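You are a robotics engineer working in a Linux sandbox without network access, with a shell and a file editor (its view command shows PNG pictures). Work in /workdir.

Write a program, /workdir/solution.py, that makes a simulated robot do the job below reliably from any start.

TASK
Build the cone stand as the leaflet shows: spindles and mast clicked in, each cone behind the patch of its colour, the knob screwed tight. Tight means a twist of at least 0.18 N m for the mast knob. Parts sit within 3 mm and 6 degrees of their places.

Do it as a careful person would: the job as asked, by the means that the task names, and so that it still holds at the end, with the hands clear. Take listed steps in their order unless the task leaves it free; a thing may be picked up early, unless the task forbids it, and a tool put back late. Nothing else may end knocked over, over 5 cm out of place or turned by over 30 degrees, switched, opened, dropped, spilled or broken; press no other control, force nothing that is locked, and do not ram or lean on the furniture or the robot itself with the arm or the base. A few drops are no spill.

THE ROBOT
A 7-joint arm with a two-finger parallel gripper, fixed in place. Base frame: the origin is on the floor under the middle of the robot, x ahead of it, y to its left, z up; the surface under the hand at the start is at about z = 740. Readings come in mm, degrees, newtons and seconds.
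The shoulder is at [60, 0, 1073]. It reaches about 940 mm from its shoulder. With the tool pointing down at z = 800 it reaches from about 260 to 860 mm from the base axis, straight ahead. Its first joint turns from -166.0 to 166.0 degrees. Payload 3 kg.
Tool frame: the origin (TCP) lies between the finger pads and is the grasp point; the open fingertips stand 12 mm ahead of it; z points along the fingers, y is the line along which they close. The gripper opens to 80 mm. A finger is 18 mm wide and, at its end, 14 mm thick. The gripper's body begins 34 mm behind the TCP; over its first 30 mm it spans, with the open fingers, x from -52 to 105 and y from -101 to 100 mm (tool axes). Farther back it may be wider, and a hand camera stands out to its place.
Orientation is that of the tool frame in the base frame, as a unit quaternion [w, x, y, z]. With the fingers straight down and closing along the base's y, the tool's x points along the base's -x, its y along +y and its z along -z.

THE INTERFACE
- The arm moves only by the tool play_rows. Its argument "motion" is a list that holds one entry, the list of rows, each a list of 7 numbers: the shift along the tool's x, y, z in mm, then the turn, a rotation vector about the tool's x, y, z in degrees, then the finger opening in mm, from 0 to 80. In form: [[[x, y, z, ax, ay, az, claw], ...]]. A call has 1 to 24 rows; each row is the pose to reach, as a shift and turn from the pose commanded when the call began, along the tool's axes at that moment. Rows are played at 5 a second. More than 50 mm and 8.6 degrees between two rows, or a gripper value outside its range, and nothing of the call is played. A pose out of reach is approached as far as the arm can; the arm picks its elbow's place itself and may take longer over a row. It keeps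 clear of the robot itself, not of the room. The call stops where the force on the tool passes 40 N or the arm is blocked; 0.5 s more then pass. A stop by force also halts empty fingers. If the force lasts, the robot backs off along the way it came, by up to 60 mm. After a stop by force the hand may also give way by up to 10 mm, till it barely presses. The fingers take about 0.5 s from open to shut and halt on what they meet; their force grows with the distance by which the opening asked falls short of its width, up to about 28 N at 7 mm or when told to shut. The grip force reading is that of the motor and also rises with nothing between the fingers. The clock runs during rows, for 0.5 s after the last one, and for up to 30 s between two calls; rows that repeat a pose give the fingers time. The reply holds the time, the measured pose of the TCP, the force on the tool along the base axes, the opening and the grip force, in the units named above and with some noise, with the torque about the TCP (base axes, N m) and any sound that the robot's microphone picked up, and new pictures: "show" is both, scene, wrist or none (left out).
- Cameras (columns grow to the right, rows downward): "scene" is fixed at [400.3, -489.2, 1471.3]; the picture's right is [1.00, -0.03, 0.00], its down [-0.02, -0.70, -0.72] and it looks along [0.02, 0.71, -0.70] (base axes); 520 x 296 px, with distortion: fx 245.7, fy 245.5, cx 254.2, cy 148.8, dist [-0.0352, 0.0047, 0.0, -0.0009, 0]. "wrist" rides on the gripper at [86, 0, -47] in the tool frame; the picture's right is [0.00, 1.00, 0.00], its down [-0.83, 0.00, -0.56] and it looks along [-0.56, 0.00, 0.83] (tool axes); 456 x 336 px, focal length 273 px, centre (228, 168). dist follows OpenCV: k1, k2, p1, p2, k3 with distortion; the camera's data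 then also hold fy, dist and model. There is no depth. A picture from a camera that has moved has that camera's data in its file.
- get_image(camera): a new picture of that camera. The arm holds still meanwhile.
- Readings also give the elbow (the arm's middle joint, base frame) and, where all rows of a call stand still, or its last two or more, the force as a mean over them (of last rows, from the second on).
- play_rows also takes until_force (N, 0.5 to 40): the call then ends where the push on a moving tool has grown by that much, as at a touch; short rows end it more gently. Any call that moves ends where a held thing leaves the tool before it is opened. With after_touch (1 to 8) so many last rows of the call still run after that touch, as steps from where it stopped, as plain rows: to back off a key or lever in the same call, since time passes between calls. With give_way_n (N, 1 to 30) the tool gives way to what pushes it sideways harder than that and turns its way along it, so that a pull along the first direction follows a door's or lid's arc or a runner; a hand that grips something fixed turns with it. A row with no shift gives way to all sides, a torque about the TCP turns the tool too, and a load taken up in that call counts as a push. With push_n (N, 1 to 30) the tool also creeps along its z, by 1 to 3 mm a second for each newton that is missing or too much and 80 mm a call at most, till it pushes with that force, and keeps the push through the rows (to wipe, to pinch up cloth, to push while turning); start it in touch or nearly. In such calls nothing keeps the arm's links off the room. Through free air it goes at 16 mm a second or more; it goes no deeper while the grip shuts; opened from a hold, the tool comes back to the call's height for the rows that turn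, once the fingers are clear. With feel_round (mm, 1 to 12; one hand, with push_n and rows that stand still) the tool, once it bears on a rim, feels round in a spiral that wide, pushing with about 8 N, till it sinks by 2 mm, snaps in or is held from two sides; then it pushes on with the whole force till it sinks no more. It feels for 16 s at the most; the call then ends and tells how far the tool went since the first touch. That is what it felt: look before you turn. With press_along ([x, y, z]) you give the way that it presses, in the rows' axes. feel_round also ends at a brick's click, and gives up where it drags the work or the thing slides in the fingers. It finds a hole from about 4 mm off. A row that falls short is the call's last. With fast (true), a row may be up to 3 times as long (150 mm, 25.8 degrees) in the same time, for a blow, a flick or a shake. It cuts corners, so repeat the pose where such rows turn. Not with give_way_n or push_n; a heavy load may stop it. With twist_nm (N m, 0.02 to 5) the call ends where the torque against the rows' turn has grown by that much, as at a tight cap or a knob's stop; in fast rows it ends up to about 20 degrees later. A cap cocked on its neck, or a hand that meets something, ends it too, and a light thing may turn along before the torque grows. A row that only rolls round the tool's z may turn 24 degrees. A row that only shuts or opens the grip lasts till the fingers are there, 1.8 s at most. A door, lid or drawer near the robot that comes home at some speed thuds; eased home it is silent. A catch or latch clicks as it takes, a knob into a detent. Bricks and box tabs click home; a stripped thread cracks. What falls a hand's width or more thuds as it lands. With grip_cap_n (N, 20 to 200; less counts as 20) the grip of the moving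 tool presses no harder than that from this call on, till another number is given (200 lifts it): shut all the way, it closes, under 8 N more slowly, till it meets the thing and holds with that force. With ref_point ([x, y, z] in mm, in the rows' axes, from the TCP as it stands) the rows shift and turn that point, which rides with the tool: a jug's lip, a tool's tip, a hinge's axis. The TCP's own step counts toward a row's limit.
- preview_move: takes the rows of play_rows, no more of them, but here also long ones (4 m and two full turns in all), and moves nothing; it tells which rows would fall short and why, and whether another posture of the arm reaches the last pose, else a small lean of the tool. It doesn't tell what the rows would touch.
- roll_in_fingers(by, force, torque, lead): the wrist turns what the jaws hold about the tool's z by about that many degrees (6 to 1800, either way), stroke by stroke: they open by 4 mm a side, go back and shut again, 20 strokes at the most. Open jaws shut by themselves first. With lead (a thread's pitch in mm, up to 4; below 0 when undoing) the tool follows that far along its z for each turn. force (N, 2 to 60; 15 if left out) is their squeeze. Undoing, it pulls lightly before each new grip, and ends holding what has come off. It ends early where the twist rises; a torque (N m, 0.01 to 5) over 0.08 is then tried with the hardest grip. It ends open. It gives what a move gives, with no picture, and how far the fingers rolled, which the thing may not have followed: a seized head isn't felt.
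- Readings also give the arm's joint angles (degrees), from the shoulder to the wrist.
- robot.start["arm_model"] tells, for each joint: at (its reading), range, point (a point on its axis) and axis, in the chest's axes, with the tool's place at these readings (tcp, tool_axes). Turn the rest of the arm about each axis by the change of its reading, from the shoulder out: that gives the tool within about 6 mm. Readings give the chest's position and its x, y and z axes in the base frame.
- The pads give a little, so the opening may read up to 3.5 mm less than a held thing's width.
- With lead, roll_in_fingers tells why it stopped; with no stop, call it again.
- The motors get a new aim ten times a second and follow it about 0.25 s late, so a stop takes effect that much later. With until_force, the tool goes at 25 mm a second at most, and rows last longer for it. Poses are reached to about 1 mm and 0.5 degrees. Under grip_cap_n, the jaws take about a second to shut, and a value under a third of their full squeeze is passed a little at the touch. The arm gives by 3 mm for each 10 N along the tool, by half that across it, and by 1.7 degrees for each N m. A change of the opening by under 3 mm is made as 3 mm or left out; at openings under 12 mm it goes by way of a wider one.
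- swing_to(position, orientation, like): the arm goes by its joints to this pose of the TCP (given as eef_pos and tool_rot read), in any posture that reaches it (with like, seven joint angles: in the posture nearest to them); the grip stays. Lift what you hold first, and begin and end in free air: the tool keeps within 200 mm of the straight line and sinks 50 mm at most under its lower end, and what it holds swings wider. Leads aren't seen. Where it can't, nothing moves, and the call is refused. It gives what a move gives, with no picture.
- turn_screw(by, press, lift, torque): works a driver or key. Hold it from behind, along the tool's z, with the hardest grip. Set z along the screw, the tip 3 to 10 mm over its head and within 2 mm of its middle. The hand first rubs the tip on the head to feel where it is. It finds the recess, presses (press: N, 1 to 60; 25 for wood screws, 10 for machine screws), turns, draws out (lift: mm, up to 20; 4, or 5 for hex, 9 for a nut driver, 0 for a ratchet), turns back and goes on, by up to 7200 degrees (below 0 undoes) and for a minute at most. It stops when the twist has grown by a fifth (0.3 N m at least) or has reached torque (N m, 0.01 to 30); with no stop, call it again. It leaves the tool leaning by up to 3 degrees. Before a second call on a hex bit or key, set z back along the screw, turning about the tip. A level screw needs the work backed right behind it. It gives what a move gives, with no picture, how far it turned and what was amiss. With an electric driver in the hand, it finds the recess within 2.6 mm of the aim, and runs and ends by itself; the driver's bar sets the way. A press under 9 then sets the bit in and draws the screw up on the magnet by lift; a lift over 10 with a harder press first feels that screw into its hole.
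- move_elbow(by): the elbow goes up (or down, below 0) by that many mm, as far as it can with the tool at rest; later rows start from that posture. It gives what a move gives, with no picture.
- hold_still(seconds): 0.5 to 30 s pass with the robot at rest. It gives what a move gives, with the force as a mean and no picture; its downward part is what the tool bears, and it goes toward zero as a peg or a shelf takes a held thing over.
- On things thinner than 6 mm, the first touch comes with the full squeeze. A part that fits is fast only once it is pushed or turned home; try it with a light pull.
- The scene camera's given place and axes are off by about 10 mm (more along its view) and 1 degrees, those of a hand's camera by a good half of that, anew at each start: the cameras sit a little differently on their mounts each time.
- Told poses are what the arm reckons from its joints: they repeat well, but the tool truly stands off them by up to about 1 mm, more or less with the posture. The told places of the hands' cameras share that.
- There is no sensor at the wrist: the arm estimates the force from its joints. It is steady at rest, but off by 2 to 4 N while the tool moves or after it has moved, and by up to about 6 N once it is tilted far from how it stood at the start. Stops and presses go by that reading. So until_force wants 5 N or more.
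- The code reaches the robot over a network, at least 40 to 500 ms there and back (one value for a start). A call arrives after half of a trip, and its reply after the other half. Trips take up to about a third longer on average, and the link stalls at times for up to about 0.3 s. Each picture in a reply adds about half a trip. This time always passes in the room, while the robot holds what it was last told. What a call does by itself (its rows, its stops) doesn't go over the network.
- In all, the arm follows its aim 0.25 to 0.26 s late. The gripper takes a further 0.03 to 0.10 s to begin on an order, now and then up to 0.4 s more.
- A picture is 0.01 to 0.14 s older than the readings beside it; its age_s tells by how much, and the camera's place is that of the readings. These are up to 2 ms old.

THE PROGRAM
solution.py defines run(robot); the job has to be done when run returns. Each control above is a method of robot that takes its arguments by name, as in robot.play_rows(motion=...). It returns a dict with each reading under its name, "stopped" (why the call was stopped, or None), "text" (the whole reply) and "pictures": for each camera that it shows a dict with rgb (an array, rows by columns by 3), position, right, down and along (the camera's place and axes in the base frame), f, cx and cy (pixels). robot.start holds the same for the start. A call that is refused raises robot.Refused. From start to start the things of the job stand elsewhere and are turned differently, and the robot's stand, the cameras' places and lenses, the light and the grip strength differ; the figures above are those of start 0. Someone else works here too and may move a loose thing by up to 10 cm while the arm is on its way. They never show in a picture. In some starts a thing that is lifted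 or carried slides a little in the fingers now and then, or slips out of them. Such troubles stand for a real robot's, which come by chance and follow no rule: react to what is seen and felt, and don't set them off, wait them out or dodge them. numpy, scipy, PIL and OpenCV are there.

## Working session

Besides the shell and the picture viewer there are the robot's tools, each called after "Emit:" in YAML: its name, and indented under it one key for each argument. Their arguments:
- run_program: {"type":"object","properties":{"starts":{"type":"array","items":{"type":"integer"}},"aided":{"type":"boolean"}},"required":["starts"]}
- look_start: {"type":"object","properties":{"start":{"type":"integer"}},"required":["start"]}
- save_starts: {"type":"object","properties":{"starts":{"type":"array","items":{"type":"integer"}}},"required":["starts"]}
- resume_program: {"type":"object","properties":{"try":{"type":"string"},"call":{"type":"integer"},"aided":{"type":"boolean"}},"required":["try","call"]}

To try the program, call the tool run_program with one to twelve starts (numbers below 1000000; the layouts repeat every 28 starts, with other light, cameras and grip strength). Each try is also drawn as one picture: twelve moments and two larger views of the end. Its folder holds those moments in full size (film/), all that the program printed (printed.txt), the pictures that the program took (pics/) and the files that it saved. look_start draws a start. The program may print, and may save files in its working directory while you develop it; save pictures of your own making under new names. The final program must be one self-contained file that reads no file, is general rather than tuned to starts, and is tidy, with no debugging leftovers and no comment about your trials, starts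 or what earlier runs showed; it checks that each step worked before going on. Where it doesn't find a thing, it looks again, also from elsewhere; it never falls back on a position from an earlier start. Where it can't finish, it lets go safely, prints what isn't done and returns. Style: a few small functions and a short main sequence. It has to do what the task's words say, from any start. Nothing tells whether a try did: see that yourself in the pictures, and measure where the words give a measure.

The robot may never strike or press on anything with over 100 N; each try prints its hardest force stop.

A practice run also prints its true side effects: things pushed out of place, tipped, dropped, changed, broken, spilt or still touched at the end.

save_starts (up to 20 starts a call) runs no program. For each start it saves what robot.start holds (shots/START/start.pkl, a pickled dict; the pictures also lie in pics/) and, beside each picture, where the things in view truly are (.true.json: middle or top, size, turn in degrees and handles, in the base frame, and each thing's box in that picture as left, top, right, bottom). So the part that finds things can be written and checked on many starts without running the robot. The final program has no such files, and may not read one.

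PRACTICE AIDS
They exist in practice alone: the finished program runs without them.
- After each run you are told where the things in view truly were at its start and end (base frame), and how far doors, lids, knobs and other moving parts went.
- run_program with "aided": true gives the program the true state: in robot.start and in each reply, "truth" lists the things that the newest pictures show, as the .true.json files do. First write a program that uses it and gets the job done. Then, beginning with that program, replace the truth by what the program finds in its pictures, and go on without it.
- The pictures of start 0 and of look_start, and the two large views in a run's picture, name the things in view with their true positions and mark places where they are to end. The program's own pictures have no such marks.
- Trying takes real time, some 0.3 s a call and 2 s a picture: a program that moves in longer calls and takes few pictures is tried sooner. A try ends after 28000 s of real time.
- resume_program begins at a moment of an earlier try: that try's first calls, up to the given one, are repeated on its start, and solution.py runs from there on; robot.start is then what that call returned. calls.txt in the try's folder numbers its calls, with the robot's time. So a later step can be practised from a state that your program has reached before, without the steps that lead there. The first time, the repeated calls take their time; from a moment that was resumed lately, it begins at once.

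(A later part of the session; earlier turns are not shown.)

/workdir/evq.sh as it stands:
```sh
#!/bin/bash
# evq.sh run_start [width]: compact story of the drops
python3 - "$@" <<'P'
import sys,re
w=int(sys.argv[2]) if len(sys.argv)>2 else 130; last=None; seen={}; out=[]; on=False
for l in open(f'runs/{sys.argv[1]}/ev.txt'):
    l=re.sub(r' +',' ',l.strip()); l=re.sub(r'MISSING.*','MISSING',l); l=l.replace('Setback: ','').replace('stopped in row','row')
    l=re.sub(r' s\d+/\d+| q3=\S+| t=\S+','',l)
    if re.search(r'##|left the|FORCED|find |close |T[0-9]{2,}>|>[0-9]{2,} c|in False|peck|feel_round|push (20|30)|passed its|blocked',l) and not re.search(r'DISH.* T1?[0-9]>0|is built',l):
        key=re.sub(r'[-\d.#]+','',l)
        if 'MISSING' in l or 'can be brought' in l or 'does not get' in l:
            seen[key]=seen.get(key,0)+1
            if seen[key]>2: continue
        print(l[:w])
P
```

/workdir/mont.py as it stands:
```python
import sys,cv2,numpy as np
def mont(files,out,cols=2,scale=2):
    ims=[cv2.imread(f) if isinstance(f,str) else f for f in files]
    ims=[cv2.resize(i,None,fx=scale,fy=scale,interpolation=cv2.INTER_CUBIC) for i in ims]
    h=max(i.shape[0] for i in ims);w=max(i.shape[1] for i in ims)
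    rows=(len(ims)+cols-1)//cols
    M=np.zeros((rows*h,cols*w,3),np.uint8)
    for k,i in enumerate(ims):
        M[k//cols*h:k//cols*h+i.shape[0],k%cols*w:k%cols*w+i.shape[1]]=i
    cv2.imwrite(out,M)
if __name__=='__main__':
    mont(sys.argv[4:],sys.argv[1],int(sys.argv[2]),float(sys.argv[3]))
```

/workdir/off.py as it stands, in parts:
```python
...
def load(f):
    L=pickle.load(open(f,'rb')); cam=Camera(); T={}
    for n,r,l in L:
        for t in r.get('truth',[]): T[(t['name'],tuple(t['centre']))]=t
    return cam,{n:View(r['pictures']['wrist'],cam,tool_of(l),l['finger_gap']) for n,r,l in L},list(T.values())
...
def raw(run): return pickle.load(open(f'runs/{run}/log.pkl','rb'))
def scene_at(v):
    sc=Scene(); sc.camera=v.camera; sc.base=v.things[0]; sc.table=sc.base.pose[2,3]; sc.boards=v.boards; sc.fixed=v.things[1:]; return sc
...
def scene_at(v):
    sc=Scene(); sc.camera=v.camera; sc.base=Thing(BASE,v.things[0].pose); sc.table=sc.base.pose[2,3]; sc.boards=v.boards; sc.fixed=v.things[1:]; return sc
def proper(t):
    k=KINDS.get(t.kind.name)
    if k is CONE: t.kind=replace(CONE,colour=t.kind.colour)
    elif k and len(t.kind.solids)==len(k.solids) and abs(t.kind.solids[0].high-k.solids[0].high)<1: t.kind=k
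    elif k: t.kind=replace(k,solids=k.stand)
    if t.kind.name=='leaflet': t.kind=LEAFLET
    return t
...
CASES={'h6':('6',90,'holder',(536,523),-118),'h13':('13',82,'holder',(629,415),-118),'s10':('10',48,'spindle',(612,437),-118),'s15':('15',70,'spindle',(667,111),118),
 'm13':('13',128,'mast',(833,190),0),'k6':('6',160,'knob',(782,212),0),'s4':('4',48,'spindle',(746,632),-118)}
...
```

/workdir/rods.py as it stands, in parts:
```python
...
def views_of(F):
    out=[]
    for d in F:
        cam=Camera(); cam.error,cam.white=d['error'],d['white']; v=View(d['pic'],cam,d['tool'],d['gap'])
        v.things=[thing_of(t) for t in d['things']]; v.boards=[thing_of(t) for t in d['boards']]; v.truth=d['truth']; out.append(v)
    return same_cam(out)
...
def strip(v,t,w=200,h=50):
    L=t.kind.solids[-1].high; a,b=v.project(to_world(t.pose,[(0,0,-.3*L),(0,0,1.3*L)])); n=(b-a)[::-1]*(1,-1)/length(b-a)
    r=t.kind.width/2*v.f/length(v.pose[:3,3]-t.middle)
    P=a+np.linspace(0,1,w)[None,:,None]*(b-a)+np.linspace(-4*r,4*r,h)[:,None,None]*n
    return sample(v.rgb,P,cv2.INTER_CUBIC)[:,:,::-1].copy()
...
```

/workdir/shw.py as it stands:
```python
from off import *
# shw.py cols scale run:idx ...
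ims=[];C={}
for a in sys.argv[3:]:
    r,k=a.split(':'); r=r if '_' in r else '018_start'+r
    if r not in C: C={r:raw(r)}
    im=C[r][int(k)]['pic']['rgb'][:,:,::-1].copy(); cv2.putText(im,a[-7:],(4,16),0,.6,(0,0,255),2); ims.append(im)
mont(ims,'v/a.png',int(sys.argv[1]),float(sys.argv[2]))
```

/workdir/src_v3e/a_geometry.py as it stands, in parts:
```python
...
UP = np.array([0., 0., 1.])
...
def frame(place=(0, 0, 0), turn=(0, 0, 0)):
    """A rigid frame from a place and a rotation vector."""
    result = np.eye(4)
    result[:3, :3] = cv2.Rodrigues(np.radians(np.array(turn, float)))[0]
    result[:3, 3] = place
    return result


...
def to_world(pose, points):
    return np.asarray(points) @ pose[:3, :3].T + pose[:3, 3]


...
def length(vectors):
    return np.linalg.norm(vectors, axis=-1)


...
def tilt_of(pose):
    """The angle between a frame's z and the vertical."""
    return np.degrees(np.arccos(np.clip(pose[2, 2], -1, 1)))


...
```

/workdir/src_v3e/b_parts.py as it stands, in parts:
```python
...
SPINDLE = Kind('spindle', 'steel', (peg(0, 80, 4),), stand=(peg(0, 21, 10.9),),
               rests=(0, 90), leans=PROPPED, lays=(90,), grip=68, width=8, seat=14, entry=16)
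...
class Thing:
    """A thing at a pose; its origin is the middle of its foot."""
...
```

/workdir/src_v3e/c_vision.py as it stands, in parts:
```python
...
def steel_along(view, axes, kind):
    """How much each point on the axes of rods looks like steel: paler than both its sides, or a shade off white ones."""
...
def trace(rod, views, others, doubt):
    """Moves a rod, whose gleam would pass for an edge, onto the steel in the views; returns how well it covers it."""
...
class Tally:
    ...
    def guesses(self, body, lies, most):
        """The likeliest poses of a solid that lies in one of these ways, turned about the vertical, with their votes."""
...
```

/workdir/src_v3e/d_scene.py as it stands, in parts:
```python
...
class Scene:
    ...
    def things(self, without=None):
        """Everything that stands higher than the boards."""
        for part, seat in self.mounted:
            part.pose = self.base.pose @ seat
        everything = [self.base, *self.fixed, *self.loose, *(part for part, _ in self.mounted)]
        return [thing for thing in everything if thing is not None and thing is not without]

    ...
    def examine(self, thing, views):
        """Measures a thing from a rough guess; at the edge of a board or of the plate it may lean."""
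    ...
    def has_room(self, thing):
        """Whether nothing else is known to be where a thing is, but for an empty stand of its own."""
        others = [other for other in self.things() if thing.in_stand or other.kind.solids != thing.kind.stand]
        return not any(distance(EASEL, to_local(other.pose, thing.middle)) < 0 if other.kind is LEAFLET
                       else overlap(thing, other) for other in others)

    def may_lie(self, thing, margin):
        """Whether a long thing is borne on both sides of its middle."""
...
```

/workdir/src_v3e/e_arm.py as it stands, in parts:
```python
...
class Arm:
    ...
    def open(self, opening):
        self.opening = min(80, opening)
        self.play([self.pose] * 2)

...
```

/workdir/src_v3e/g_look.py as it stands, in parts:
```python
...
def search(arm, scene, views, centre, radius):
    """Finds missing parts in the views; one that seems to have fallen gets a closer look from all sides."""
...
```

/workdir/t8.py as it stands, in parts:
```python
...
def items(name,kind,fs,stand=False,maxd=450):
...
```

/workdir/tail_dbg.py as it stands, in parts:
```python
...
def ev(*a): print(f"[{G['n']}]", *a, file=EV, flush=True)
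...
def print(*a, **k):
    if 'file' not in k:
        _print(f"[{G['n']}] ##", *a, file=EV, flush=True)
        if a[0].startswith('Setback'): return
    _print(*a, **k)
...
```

View /workdir/v/a.png

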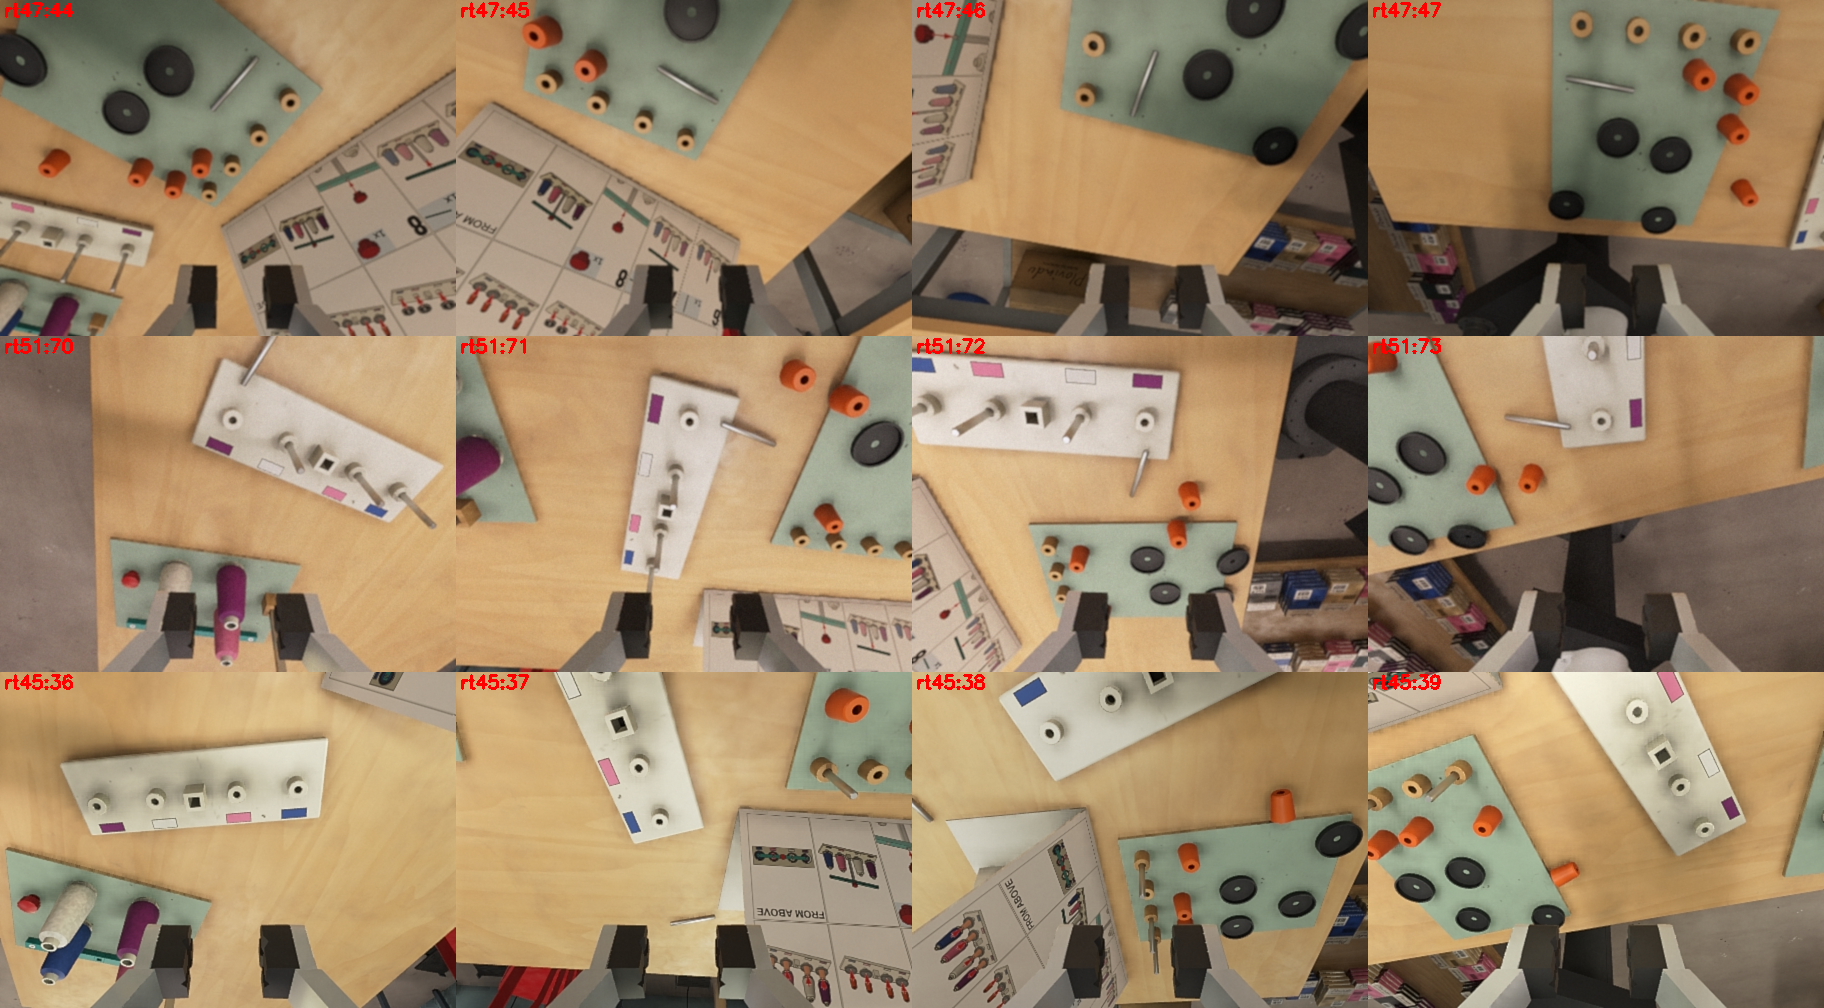

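```bash
cd /workdir && cat mkfind.py rods.py t41.py | cut -c1-260
```

```text
# collects the first search after each drop/set-down for all kinds: 4 near views (+12 sweep views if the run took them)
from off import *
import re,os
os.makedirs('finds',exist_ok=True)
for run in sorted(os.listdir('runs')):
    if run[:3] not in sys.argv[1:] or not os.path.exists(f'runs/{run}/log.pkl'): continue
    E=open(f'runs/{run}/ev.txt').read().splitlines(); L=None; armed=None; held=None
    for l in E:
        m=re.search(r'\] ([A-Z ]+) t=',l)
        if m: held=m[1].lower()
        if 'FORCED' in l or 'left the tool' in l: armed=held
        m=re.search(r'find ([a-z ]+) #(\d+) (.*)',l)
        if m and armed==m[1]:
            armed=None; L=L or raw(run); k=int(m[2]); miss='MISSING' in l
            pickle.dump(dict(run=run,k=k,name=m[1],line=l,frames=L[k-3:k+(13 if miss else 1)],survey=None,later=[f['truth'] for f in L[k-3:k+20]]),open(f"finds/{m[1].replace(' ','')}_{run}_{k}.pkl",'wb'))
from off import *
def views_of(F):
    out=[]
    for d in F:
        cam=Camera(); cam.error,cam.white=d['error'],d['white']; v=View(d['pic'],cam,d['tool'],d['gap'])
        v.things=[thing_of(t) for t in d['things']]; v.boards=[thing_of(t) for t in d['boards']]; v.truth=d['truth']; out.append(v)
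    return same_cam(out)
def rod_cases():
    for c in pickle.load(open('rods.pkl','rb')):
        V=views_of(c['frames']); v=V[-1]; sc=scene_at(v); T=[proper(t) for t in v.things]; part=T[c['i']]
        sc.fixed=[t for t in T[1:] if t is not part]; sc.loose=[part]
        yield c,V,sc,part
def strip(v,t,w=200,h=50):
    L=t.kind.solids[-1].high; a,b=v.project(to_world(t.pose,[(0,0,-.3*L),(0,0,1.3*L)])); n=(b-a)[::-1]*(1,-1)/length(b-a)
    r=t.kind.width/2*v.f/length(v.pose[:3,3]-t.middle)
    P=a+np.linspace(0,1,w)[None,:,None]*(b-a)+np.linspace(-4*r,4*r,h)[:,None,None]*n
    return sample(v.rgb,P,cv2.INTER_CUBIC)[:,:,::-1].copy()
if __name__=='__main__':
    ims={0:[],1:[]}
    for j,(c,V,sc,part) in enumerate(rod_cases()):
        im=np.vstack([strip(v,part,150,30) for v in V]); cv2.putText(im,f"{j} {c['q']}",(2,10),0,.4,(0,0,255),1)
        ims[int(c['truth'] is not None)].append(np.pad(im,((2,2),(2,2),(0,0))))
    mont(ims[1],'v/a.png',11,1); mont(ims[0],'v/b.png',11,1); print(len(ims[1]),len(ims[0]))
from rods import *
REAL={5,6,7,10,32,62,63,99,102,103,104,106,81,92,96}; NOT={38,67,87}; ph=[]; ims=[]
for j,(c,V,sc,part) in enumerate(rod_cases()):
    real=(c['truth'] is not None or j in REAL) and j not in NOT
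    if tilt_of(part.pose)<20: continue
    q=sc.examine(part,V); x=c['truth']
    if real: print(j,c['name'][:4],f'{q:.2f}',part.middle.round(0),round(tilt_of(part.pose)),(x['centre']-part.middle).round(1) if x else '',x['tilt'] if x else '','' if sc.may_lie(part,4) else 'NOLIE')
    else: ph.append((round(float(q),2),j))
    if str(j) in sys.argv[1:]: ims+=[crop(v,part,sc.things(part),230) for v in V]
print(sorted(ph)[::-1][:6])
if ims: mont(ims,'v/a.png',8,1)
```

```bash
cd /workdir && export OMP_NUM_THREADS=1; cat > mk22.py <<'E'
# groups of four look_round views with a fallen spindle in truth
from off import *
import re,os
out=[]
for run in sorted(glob.glob('runs/02[02]_*')):
    run=run[5:]; L=raw(run); E=open(f'runs/{run}/ev.txt').read(); seen=[]
    for k in sorted({int(m) for m in re.findall(r'(?:find|close|confirm) (?:spindle|base) #(\d+)',E)}):
        F=L[k-3:k+1]; P=np.array([f['tool'][:3,3] for f in F])
        if k<25 or np.ptp(P[:,:2],axis=0).max()>25 or any(f['held'] for f in F): continue
        T={tuple(x['centre']):x for f in F for x in f['truth'] or [] if x['name']=='spindle' and 20<x['tilt']<160 and x['centre'][2]>700}
        for x in T.values():
            key=(tuple(np.round(np.array(x['centre'])/8)),P[0,2]>980)
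            if key in seen or length(np.array(x['centre'])[:2]-P[0,:2])>200: continue
            seen.append(key); out.append(dict(run=run,k=k,frames=F,truth=x))
pickle.dump(out,open('sp22.pkl','wb')); print(len(out)); print(out[0]['truth'])
E
python3 mk22.py; cat > t52.py <<'E'
from rods import *
def cases():
    for c in pickle.load(open('sp22.pkl','rb')):
        V=views_of(c['frames']); v=V[-1]; sc=scene_at(v); T=[proper(t) for t in v.things[1:]]; x=c['truth']
        sc.fixed=[t for t in T if not(t.kind is SPINDLE and length(t.middle-x['centre'])<14)]
        best=None
        for yaw in range(0,360,10):
            p=frame(x['centre'],(0,0,yaw))@frame(turn=(0,x['tilt'],0))@frame(-40*UP); ax=to_world(p,np.linspace(2,78,12)[:,None]*UP)
            s=sum(steel_along(w,ax[None],SPINDLE).sum() for w in V)
            if best is None or s>best[0]: best=s,p
        yield c,V,sc,Thing(SPINDLE,best[1])
if __name__=='__main__':
    ims=[]
    for j,(c,V,sc,t) in enumerate(cases()):
        q=trace(t,V,sc.things(),(2,2,1,3,3,4)); d=t.middle-c['truth']['centre']
        print(j,c['run'],c['k'],f"h{V[0].tool[2,3]:.0f} q{q:.2f}",d.round(0),c['truth']['tilt'],flush=True)
        im=np.vstack([strip(v,t,150,30) for v in V]); cv2.putText(im,f"{j} {q:.2f}",(2,10),0,.4,(0,0,255),1); ims.append(np.pad(im,((2,2),(2,2),(0,0))))
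    mont(ims,'v/a.png',12,1)
E
python3 t52.py | awk '{printf "%s | ", $0; if (NR%3==0) print ""}' | sed 's/_start/_/g' | cut -c1-190
```

```text
82
{'name': 'spindle', 'centre': [550.0, 361.0, 744.0], 'size': [8.0, 8.0, 80.0], 'yaw': 15.0, 'tilt': 90, 'foot_top_z': [739.0, 749.0]}
0 020_1 34 h1010 q0.71 [ 1.  1. -1.] 90 | 1 020_1 38 h909 q0.69 [1. 1. 1.] 90 | 2 020_13 31 h1010 q0.72 [ 0. -1.  2.] 90 | 
3 020_13 47 h919 q0.75 [ 0. -0.  1.] 90 | 4 020_15 28 h1010 q0.74 [ 0.  1. -1.] 99 | 5 020_15 49 h1010 q0.74 [-1.  1.  3.] 99 | 
6 020_15 49 h1010 q0.73 [-0.  1.  1.] 90 | 7 020_15 53 h909 q0.81 [-0.  0.  3.] 99 | 8 020_15 53 h909 q0.78 [-0. -0.  2.] 90 | 
9 020_15 96 h1010 q0.56 [-0. -1.  2.] 90 | 10 020_16 30 h1010 q0.70 [-1. -0. -0.] 90 | 11 020_16 34 h919 q0.69 [-0. -0.  0.] 90 | 
12 020_16 46 h910 q0.71 [0. 1. 1.] 90 | 13 020_2 25 h1010 q0.80 [ 1. -0.  1.] 90 | 14 020_2 29 h909 q0.78 [ 1. -1.  2.] 90 | 
15 020_2 37 h1010 q0.75 [-0.  1.  1.] 90 | 16 020_2 37 h1010 q0.80 [ 2. -0.  2.] 90 | 17 020_2 41 h909 q0.77 [-0.  0.  1.] 90 | 
18 020_2 41 h909 q0.79 [ 1. -0.  2.] 90 | 19 020_2 46 h1010 q0.78 [1. 0. 2.] 90 | 20 020_2 50 h909 q0.77 [ 1. -0.  2.] 90 | 
21 020_2 87 h1010 q0.76 [2. 1. 1.] 90 | 22 020_2 91 h909 q0.73 [0. 0. 1.] 90 | 23 020_2 152 h1010 q0.52 [ 1. -0. -1.] 90 | 
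24 020_2 156 h922 q0.57 [ 0.  0. -0.] 90 | 25 020_2 163 h1010 q0.81 [1. 0. 1.] 90 | 26 020_2 174 h1010 q0.71 [0. 0. 1.] 90 | 
27 020_2 182 h912 q0.67 [1. 1. 1.] 90 | 28 020_27 73 h1009 q0.75 [ 1. -0. -0.] 90 | 29 020_27 97 h916 q0.77 [ 0. -0.  1.] 90 | 
30 020_27 154 h1010 q0.69 [ 1. -0.  1.] 90 | 31 020_27 168 h914 q0.76 [ 1. -1.  1.] 90 | 32 020_27 183 h1010 q0.62 [ 0. -1. -0.] 90 | 
33 020_27 190 h1010 q0.62 [ 0. -1. -0.] 90 | 34 020_27 198 h916 q0.70 [ 0. -0.  0.] 90 | 35 020_6 31 h1010 q0.72 [ 1. -0. -1.] 90 | 
36 020_6 35 h908 q0.74 [ 1. -0.  0.] 90 | 37 020_6 45 h1010 q0.79 [1. 0. 1.] 90 | 38 020_6 49 h916 q0.83 [1. 0. 1.] 90 | 
39 020_8 26 h1010 q0.70 [0. 0. 0.] 90 | 40 020_8 30 h908 q0.70 [ 1. -0.  0.] 90 | 41 020_9 31 h1010 q0.65 [-0.  1.  2.] 90 | 
42 020_9 35 h908 q0.75 [-0.  1.  3.] 90 | 43 022_32 31 h1010 q0.72 [ 1.  0. -0.] 90 | 44 022_32 35 h916 q0.73 [1. 0. 1.] 90 | 
45 022_32 40 h1010 q0.76 [1. 0. 0.] 97 | 46 022_32 44 h926 q0.77 [0. 1. 0.] 97 | 47 022_32 74 h1010 q0.58 [ 1. -1. -2.] 90 | 
48 022_32 78 h916 q0.63 [ 1.  0. -1.] 90 | 49 022_35 48 h1010 q0.53 [-0.  0.  0.] 74 | 50 022_35 52 h936 q0.57 [-1.  0.  0.] 74 | 
51 022_38 25 h1010 q0.70 [-0.  1. -0.] 97 | 52 022_38 29 h916 q0.74 [-1.  0. -1.] 97 | 53 022_38 37 h1009 q0.61 [-1.  2. -0.] 90 | 
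54 022_38 37 h1009 q0.62 [-1.  1. -1.] 90 | 55 022_38 41 h907 q0.62 [-1.  2. -1.] 90 | 56 022_38 41 h907 q0.69 [-0.  1. -1.] 90 | 
57 022_38 52 h1010 q0.68 [ 0. -0. -1.] 90 | 58 022_38 56 h907 q0.66 [ 0.  0. -1.] 90 | 59 022_38 67 h1011 q0.68 [-1.  0. -2.] 90 | 
60 022_39 25 h1011 q0.54 [-0.  0.  0.] 76 | 61 022_39 29 h930 q0.57 [-0. -0.  0.] 76 | 62 022_39 43 h1010 q0.64 [2. 1. 1.] 90 | 
63 022_39 47 h908 q0.64 [ 2.  1. -1.] 90 | 64 022_42 38 h1009 q0.76 [1. 0. 1.] 90 | 65 022_42 42 h918 q0.81 [1. 0. 1.] 90 | 
66 022_42 74 h1010 q0.75 [0. 0. 1.] 90 | 67 022_42 78 h917 q0.76 [ 0.  1. -0.] 90 | 68 022_47 27 h1010 q0.59 [-0. -1.  0.] 90 | 
69 022_47 31 h917 q0.67 [ 0. -1.  1.] 90 | 70 022_47 47 h1010 q0.43 [-1.  1.  0.] 90 | 71 022_47 261 h1010 q0.20 [ 1.  0. -1.] 90 | 
72 022_51 26 h1010 q0.65 [ 1. -1. -1.] 90 | 73 022_51 30 h907 q0.66 [ 1. -1. -0.] 90 | 74 022_51 36 h1010 q0.66 [ 1. -1.  1.] 90 | 
75 022_51 40 h909 q0.68 [ 1. -2.  1.] 90 | 76 022_51 47 h1010 q0.71 [ 0. -1. -3.] 90 | 77 022_51 73 h1011 q0.59 [-0. -1. -1.] 77 | 
78 022_54 40 h1010 q0.82 [1. 0. 2.] 90 | 79 022_54 44 h910 q0.74 [ 1. -1.  1.] 90 | 80 022_54 51 h1010 q0.54 [ 1. -0.  2.] 90 | 
81 022_54 59 h917 q0.64 [ 0. -0.  1.] 90 | 
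```

View /workdir/v/a.png

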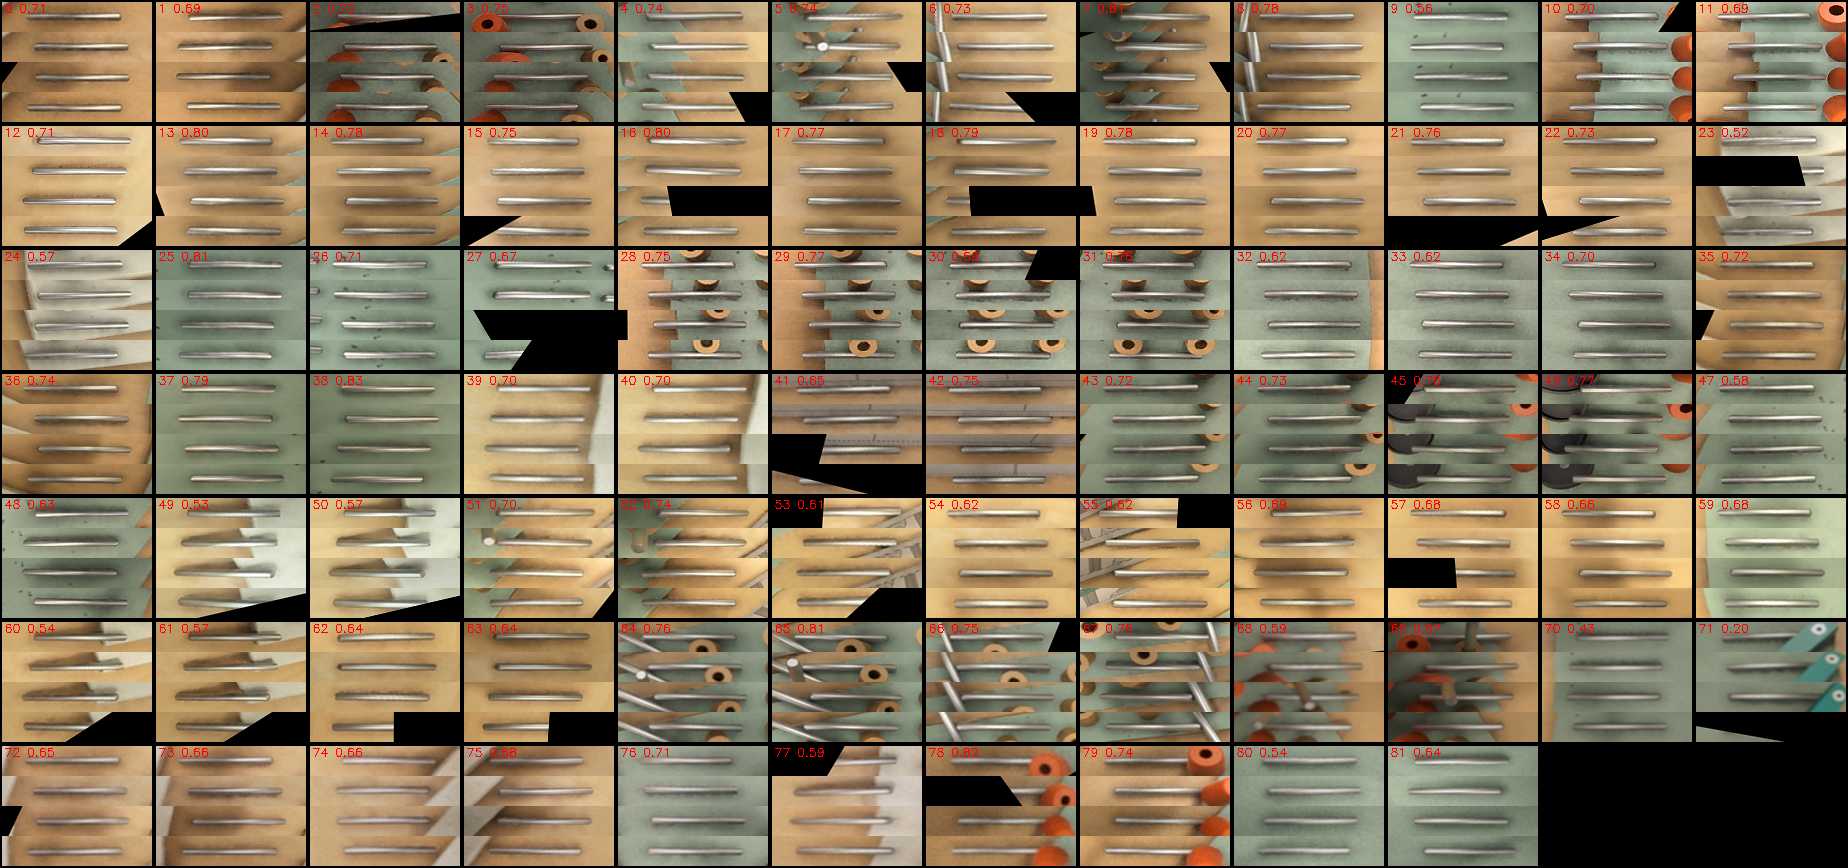

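```bash
cd /workdir && export OMP_NUM_THREADS=1; python3 mkfind.py 022; (timeout 570 python3 t45.py spindle_022 > o1.txt 2>&1 &); timeout 400 python3 t41.py | tail -1; cat > t53.py <<'E'
from t52 import *
# why is a real spindle not found: guesses near the truth
for j,(c,V,sc,t) in enumerate(cases()):
    if str(j) not in sys.argv[1:]: continue
    cen=np.mean([w.tool[:3,3] for w in V],0); sc.missing=[SPINDLE]; print('==',j,t.middle,tilt_of(t.pose))
    for tilts in ([90],SPINDLE.leans):
        for i,(vote,g) in enumerate(islice(sc.guesses(SPINDLE,tilts,V,cen,300),30)):
            if length(g.middle-t.middle)<30:
                m,T=g.middle,tilt_of(g.pose); q=sc.examine(g,V); print(' ',len(tilts),i,f'{vote:.2f}',(m-t.middle).round(0),round(T),f'q{q:.2f}',(g.middle-t.middle).round(0),round(tilt_of(g.pose)),sc.may_lie(g,4),sc.has_room(g))
E
python3 t53.py 77 70 23 49 60; sleep 200; cut -c1-170 o1.txt
```

```text
[(0.35, 51), (0.27, 29), (0.0, 120), (0.0, 118), (0.0, 117), (0.0, 116)]
== 23 [646. 163. 758.] 90.0
  1 0 0.50 [1. 1. 1.] 90 q0.51 [ 1. -0. -1.] 90 True False
== 49 [759. 396. 754.] 74.0
  10 0 0.61 [ 1. -2. -3.] 98 q0.53 [ 2. -2.  1.] 113 True True
== 60 [715. 469. 753.] 76.0
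  10 0 0.57 [-1. -0. -1.] 98 q0.54 [ 1. -0.  2.] 112 False True
== 70 [421. 434. 752.] 90.0
  1 0 0.67 [-2. -2.  1.] 90 q0.43 [-1.  1.  1.] 90 True True
  10 0 0.57 [-2. -2.  1.] 98 q0.43 [-1.  1.  1.] 90 True True
== 77 [529. 343. 753.] 77.0
  10 1 0.49 [-0. -3. -1.] 98 q0.59 [ 1. -3.  0.] 107 True True
spindle_022_start31_34 4 ['[602. 564. 787.] T0 q0.76 ?'] 0s 
spindle_022_start31_43 4 ['[874. 221. 776.] T51 q0.58 ?'] 18s 
spindle_022_start32_31 4 ['[590. 508. 752.] T90 q0.72 [-1. -0. -0.] T90'] 4s 
spindle_022_start32_40 4 ['[522. 586. 757.] T84 q0.76 [-1. -0. -0.] T97'] 4s 
spindle_022_start35_36 4 ['[873. 457. 744.] T90 q0.67 ?'] 4s 
spindle_022_start35_48 4 ['[761. 394. 756.] T114 q0.53 [-2.  2. -1.] T74'] 29s 
spindle_022_start38_25 4 ['[495. 520. 749.] T103 q0.70 [ 0. -1.  0.] T97'] 3s 
spindle_022_start38_37 4 ['[491. 548. 744.] T90 q0.62 [ 2. -2.  0.] T90'] 20s 
spindle_022_start39_25 4 [] 20s [((701.0, 476.0, 744.0), 90), ((715.0, 469.0, 753.0), 76)]
spindle_022_start39_43 4 ['[703. 477. 744.] T90 q0.63 [-2. -1. -0.] T90'] 18s 
spindle_022_start39_62 4 ['[463. 626. 786.] T0 q0.75 [0. 0. 2.] T0'] 18s 
spindle_022_start42_26 4 ['[611. 498. 753.] T90 q0.73 [-27.  27.  -1.] T90'] 4s 
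spindle_022_start42_38 4 ['[585. 525. 753.] T90 q0.74 [-1. -0. -1.] T90'] 4s 
spindle_022_start45_25 4 ['[550. 534. 787.] T0 q0.71 ?'] 18s 
spindle_022_start45_39 16 [] 41s []
spindle_022_start47_27 4 ['[543. 402. 753.] T90 q0.59 [ 1.  1. -1.] T90'] 53s 
spindle_022_start49_25 4 ['[708. 396. 744.] T90 q0.71 ?'] 3s 
spindle_022_start49_44 4 ['[666. 385. 745.] T90 q0.69 ?'] 4s 
spindle_022_start51_26 4 ['[639. 460. 743.] T90 q0.65 [-1.  1.  0.] T90'] 4s 
spindle_022_start51_36 4 ['[645. 444. 745.] T90 q0.66 [-1.  0. -1.] T90'] 4s 
spindle_022_start52_26 4 ['[756. 450. 744.] T90 q0.69 ?'] 3s 
spindle_022_start52_35 4 ['[730. 450. 744.] T90 q0.72 ?'] 3s 
spindle_022_start54_25 4 ['[593. 569. 786.] T0 q0.67 [ 0.  0. -1.] T0'] 22s 
spindle_022_start54_40 4 ['[569. 422. 745.] T90 q0.78 [-2.  4. -2.] T90'] 4s 
```

```bash
cd /workdir && sed -n '/\[178\] SPI/,/\[184\]/p;/\[254\] SPI/,/\[265\]/p' runs/022_start42/ev.txt | cut -c1-170 | head; sed -n '/\[133\] SPI/,/\[141\]/p' runs/022_start52/ev.txt | cut -c1-170 | head -8; python3 - <<'E'
import re,glob,collections
H=collections.defaultdict(list)
for f in sorted(glob.glob('runs/0[12][0-9]_*/ev.txt')):
    if f[5:8]<'019': continue
    k=None; L=open(f).read().splitlines()
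    for i,l in enumerate(L):
        m=re.search(r'\] ([A-Z ]+) t=.* T(\d+)>',l)
        if m: k=(m[1],int(m[2])>20)
        m=re.search(r' in (True|False) \[([^\]]*)\]',l)
        if m and k[0] in('SPINDLE','MAST'): H[k].append((float(m[2].split()[2]), any('snap' in x for x in L[i-3:i+5])))
for k,v in H.items(): print(k,sorted(collections.Counter((round(a),b) for a,b in v).items()))
E
python3 shw.py 4 1 022_start52:36 022_start52:38 022_start52:42 022_start52:43 022_start42:39 022_start42:41 022_start42:46 022_start38:42
```

```text
[178] SPINDLE t=399.2 at[584.7 525.3 753.1] T90>90 c16.3 lean20/20 r750/-19>651/-48 s616/536 d0 tw55 q3=-2.6
[181]   confirm spindle #46 q0.62 [1.4 1.1 0.2] true[-2.1 -1.5 -1.3] T90
[183]     stopped in row 14: touch; the commanded pose now lies on the  [603.1, 509.1, 784.6] F [1.3, 0.4, 1.0] gap 50.7
[183] ## Setback: the spindle is not where it was.
[195]   confirm spindle #50 q0.77 [ 0.5  0.1 -0.8] true[-27.3  27.3  -0.8] T90
[195]   confirm base #50 q0.78 [0.1 0.2 0. ] [0.  0.  0.1] true[ 0.1 -0.8 -0.1] T0
[195]   find spindle #50 ['[602.5 515.1 752.7] T90 true[-18.5   9.9  -0.7] T90']  
[205]   close spindle #54 q0.70 [602.2 514.7 753.4] T90
[205] SPINDLE t=488.5 at[602.2 514.7 753.4] T90>90 c10.5 lean10/10 r751/-22>558/32 s642/456 d0 tw55 q3=27.1
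[209]   confirm spindle #55 q0.49 [ 2.4 -1.8 -0.2] true[-20.7  12.1  -1.2] T90
[133] SPINDLE t=316.8 at[729.1 450.7 744.2] T90>90 c20.1 lean40/40 r803/160>567/60 s642/576 d0 tw55 q3=23.1
[136]   confirm spindle #40 q0.62 [ 0.  -0.8 -0.7] 
[140] ## Setback: the spindle is not where it was.
[154]   confirm spindle #44 q0.11 [-1.9  2.4 -0. ] 
[154]   confirm base #44 q0.82 [ 0.1 -0.2 -0.1] [0.  0.  0.1] true[-0.7  0.5  0.1] T0
[154]   find spindle #44 [] MISSING [([482.0, 671.0, 788.0], 0), ([521.0, 631.0, 788.0], 0)]
[171]   elbow [38.2, 28.1, 33.2, 97.1, -24.8, 33.7, -165.1] [50.7, 25.2, 18.6, 97.8, -13.0, 31.8, -172.1]
[191]   find spindle #56 ['[727.7 460.6 744.4] T90 '] MISSING [([482.0, 671.0, 788.0], 0), ([521.0, 631.0, 788.0], 0)]
('SPINDLE', False) [((-1, True), 1), ((0, True), 2), ((1, True), 61), ((2, True), 40), ((10, True), 1), ((11, True), 1), ((12, False), 1), ((12, True), 1), ((14, False), 1), ((15, False), 1), ((17, True), 1)]
('MAST', False) [((0, True), 1), ((1, True), 17), ((2, True), 5)]
('SPINDLE', True) [((-1, True), 3), ((0, True), 5), ((1, True), 2), ((2, True), 5), ((4, True), 1), ((12, False), 1), ((12, True), 1)]
('MAST', True) [((0, True), 1), ((1, True), 1)]
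```

View /workdir/v/a.png

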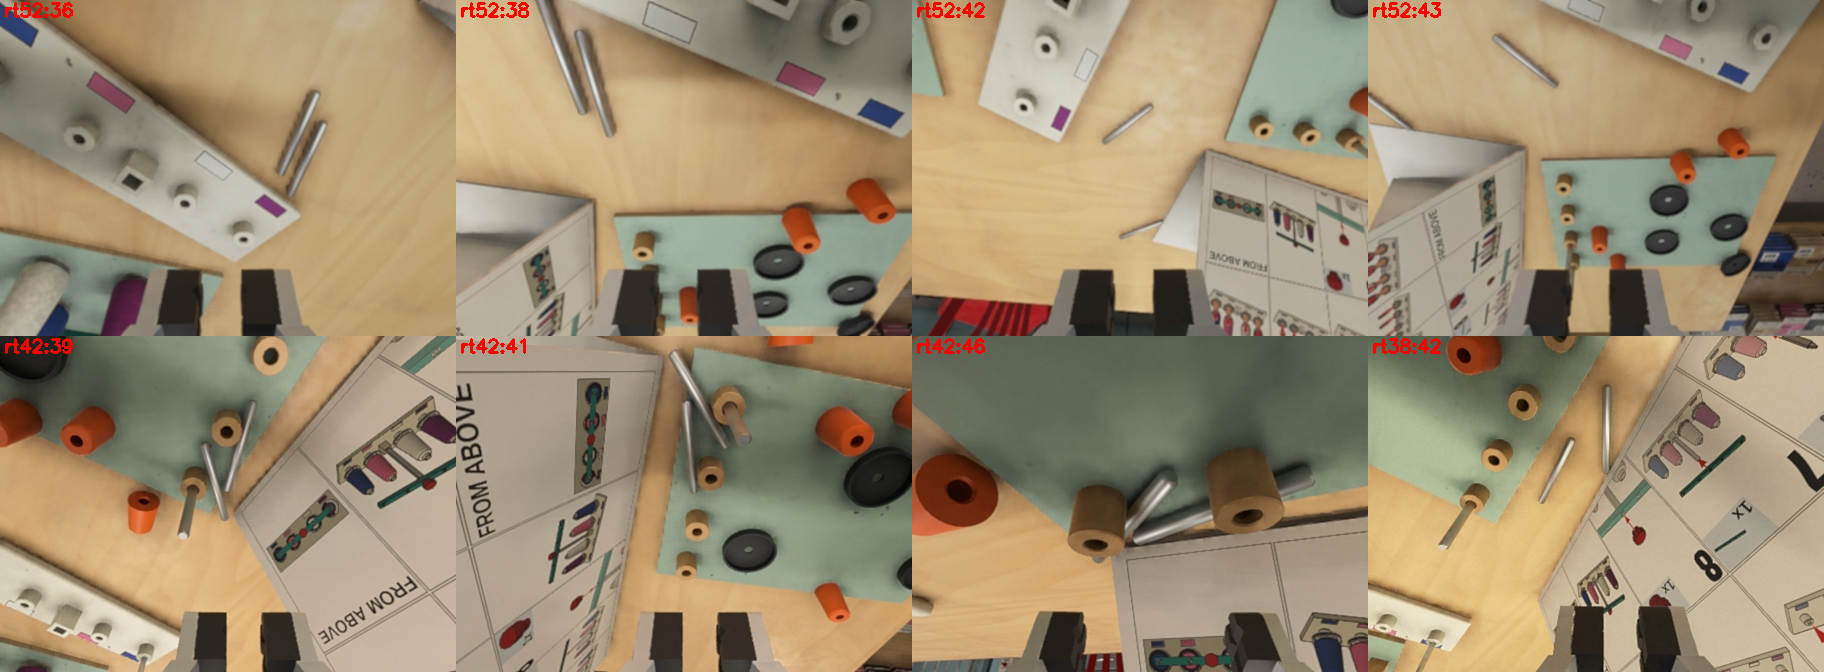

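```bash
cd /workdir && for r in 31 35 39 52 54; do echo "== $r"; ./evq.sh 022_start$r 140 | awk '/mast|MAST/{on=1} on{print}' | grep -v -E "find (spindle|cone)" | head -24; done; echo == 51; ./evq.sh 022_start51 140 | awk '/cone|CONE/{on=1} on{print} /GAVE UP \[\(.cone/{exit}' | head -30
```

```text
== 31
[686] ## the mast is not where it was.
[699] find mast #130 ['[908.9 299.3 747.6] T90 ']
[710] close mast #134 q0.86 [908.8 298.9 747.8] T90
[710] ## the next part is not to be had.
[723] find mast #138 ['[908.3 298.7 747.8] T90 ']
[735] close mast #142 q0.89 [908.8 298.7 747.9] T90
[735] ## the next part is not to be had.
[747] find mast #146 ['[908.1 298.9 747.6] T91 ']
[758] close mast #150 q0.88 [908.9 298.9 747.6] T90
[758] ## the next part is not to be had.
[772] find mast #154 ['[908.3 298.9 747.7] T90 ']
[782] close mast #158 q0.89 [908.6 298.6 747.7] T90
[782] ## the next part is not to be had.
[796] find mast #162 [] MISSING
[831] find mast #174 [] MISSING
[868] ## the next part is not to be had.
[955] ## the next part is not to be had.
[1040] ## the next part is not to be had.
[1040] ## GAVE UP [('mast', 0)]
[1042] ## Stopped: too many setbacks. Not done: mast, guide bar, knob
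== 35
[1019] ## GAVE UP [('mast', 0)]
[1021] ## Stopped: too many setbacks. Not done: spindle, mast, guide bar, knob
== 39
[687] ## the mast is not where it was.
[698] find mast #125 [] MISSING
[733] find mast #137 [] MISSING
[768] ## the next part is not to be had.
[854] ## the next part is not to be had.
[907] find mast #193 ['[751.2 315.4 774.4] T73 true[-0.2 0.6 -0.4] T73']
[919] close mast #197 q0.89 [750.8 315.3 774.5] T73
[919] ## the next part is not to be had.
[931] find mast #201 ['[750.9 315.4 774.8] T73 true[ 0.1 0.6 -0.8] T73']
[942] close mast #205 q0.90 [750.8 315.4 774.1] T73
[942] ## the next part is not to be had.
[953] find mast #209 ['[750.8 315.4 774.2] T73 true[ 0.2 0.6 -0.2] T73']
[963] close mast #213 q0.88 [750.8 315.4 774. ] T73
[963] ## the next part is not to be had.
[975] find mast #217 ['[750.9 315.3 774.5] T73 true[ 0.1 0.7 -0.5] T73']
[985] close mast #221 q0.89 [751. 315.4 774.2] T73
[985] ## the next part is not to be had.
[1071] ## the next part is not to be had.
[1071] ## GAVE UP [('mast', 0)]
[1073] ## Stopped: too many setbacks. Not done: mast, guide bar, knob
== 52
[928] ## the mast is not where it was.
[940] find mast #231 ['[868.4 326.9 746. ] T90 ']
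[951] close mast #235 q0.89 [871.4 330.8 746.3] T90
[951] ## the next part is not to be had.
[964] find mast #239 ['[868.4 327.3 746.3] T90 ']
[974] close mast #243 q0.88 [869.4 328.5 746.3] T90
[974] ## the next part is not to be had.
[989] find mast #247 ['[868.4 327.2 746.1] T90 ']
[1001] close mast #251 q0.88 [869.5 328.6 746.4] T90
[1001] ## the next part is not to be had.
[1015] find mast #255 ['[868.4 327. 746. ] T90 ']
[1025] close mast #259 q0.88 [869.6 328.6 746.1] T90
[1025] ## the next part is not to be had.
[1038] find mast #263 [] MISSING
[1073] find mast #275 [] MISSING
[1109] ## the next part is not to be had.
[1195] ## the next part is not to be had.
[1286] ## the next part is not to be had.
[1286] ## GAVE UP [('mast', 0)]
[1288] ## Stopped: too many setbacks. Not done: spindle, mast, guide bar, knob
== 54
[680] ## the mast is not where it was.
[692] find mast #126 ['[849.3 309.8 747.6] T90 true[-2.3 -0.8 -1.6] T90']
[703] close mast #130 q0.79 [849.6 308.8 746.9] T90
[703] MAST at[849.6 308.8 746.9] T90>90 c20.7 lean5/5 r772/160>692/-11 d0 tw0
[744] MAST at[492.8 436.9 755.2] T90>0 c11.7 lean20/70 r554/-13>673/128 d0 tw0
[748] ## the mast lies the other way round.
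[760] MAST at[508.8 447.6 754.6] T90>0 c13.1 lean15/75 r695/-11>672/-53 d0 tw0
[764] ## the mast lies the other way round.
[775] MAST at[492.1 436.7 754.7] T90>0 c12.5 lean20/70 r553/167>673/-52 d0 tw0
[778] ## the mast lies the other way round.
[793] MAST at[509. 447.8 754.6] T90>0 c14.6 lean15/75 r696/169>672/127 d0 tw0
[797] ## the mast lies the other way round.
[811] MAST at[491.9 436.7 754.4] T90>0 c13.8 lean20/70 r553/-13>673/128 d0 tw0
[816] ## the mast lies the other way round.
[828] MAST at[509. 447.6 754.3] T90>0 c15.4 lean15/75 r696/-11>672/-53 d0 tw0
[832] ## the mast lies the other way round.
[832] ## GAVE UP [('mast', 0)]
[834] ## Stopped: too many setbacks. Not done: mast, guide bar, knob
== 51
[803] ## the cone is not where it was.
[815] find cone #188 ['[856.3 143.8 798.4] T0 true[-0.3 1.2 -0.4] T0']
[823] row 6: the held thing left the tool; the commande [703.1, 190.9, 873.5] F [-0.9, 1.2, -2.3] gap 0.0
[823] ## the cone is not where it was.
[834] find cone #193 ['[672.2 226.3 761.2] T90 true[-1.2 2.7 -0.2] T95']
[848] close cone #197 q0.56 [671.9 226.9 762.6] T95
[848] CONE at[671.9 226.9 762.6] T95>0 c14.4 lean20/75 r652/95>651/-84 d15 tw0
[879] ## the next part is not to be had.
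[892] find cone #205 [] MISSING
[928] find cone #217 ['[856.3 143.5 798.4] T0 true[-0.3 1.5 -0.4] T0']
[928] ## the next part is not to be had.
[940] find cone #221 [] MISSING
[1017] find cone #245 ['[856.4 143.5 798.4] T0 true[-0.4 1.5 -0.4] T0']
[1017] ## the next part is not to be had.
[1069] find cone #261 ['[856.4 143.5 797.7] T0 true[-0.4 1.5 0.3] T0']
[1069] ## the next part is not to be had.
[1157] ## the next part is not to be had.
[1246] ## the next part is not to be had.
[1246] ## GAVE UP [('cone', 48)]
```

```bash
cd /workdir && export OMP_NUM_THREADS=1; cat >> off.py <<'E'
CASES.update({'m31':('022_start31',134,'mast',(909,299),0),'m52':('022_start52',243,'mast',(869,328),0),'m39':('022_start39',197,'mast',(751,315),0),'s38':('022_start38',107,'spindle',(492,547),-118),'c51':('022_start51',245,'cone',(856,143),48)})
E
sed -i "s/('022_start51',245,/('022_start51',199,/" off.py; rm cases.pkl; python3 t50.py m31 m52 m39 s38 c51; sed -n '/MAST t/,$p' runs/022_start35/ev.txt | head -24 | cut -c1-170; python3 shw.py 4 1 022_start31:131 022_start52:240 022_start39:194 022_start39:196
```

```text
== m31 [908.85 299.27 747.57] T90 r900 [(5, 'board'), (52, 'mast'), (88, 'base'), (112, 'dish')]Traceback (most recent call last):
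  File "/workdir/t50.py", line 11, in <module>
    g=opening_for(p,pose,twist) if twist or kind.name!='cone' else 2*np.interp(z,(13.7,90),(25.7,18.2))+2+PLAY
      ~~~~~~~~~~~^^^^^^^^^^^^^^
TypeError: opening_for() takes 2 positional arguments but 3 were given
```

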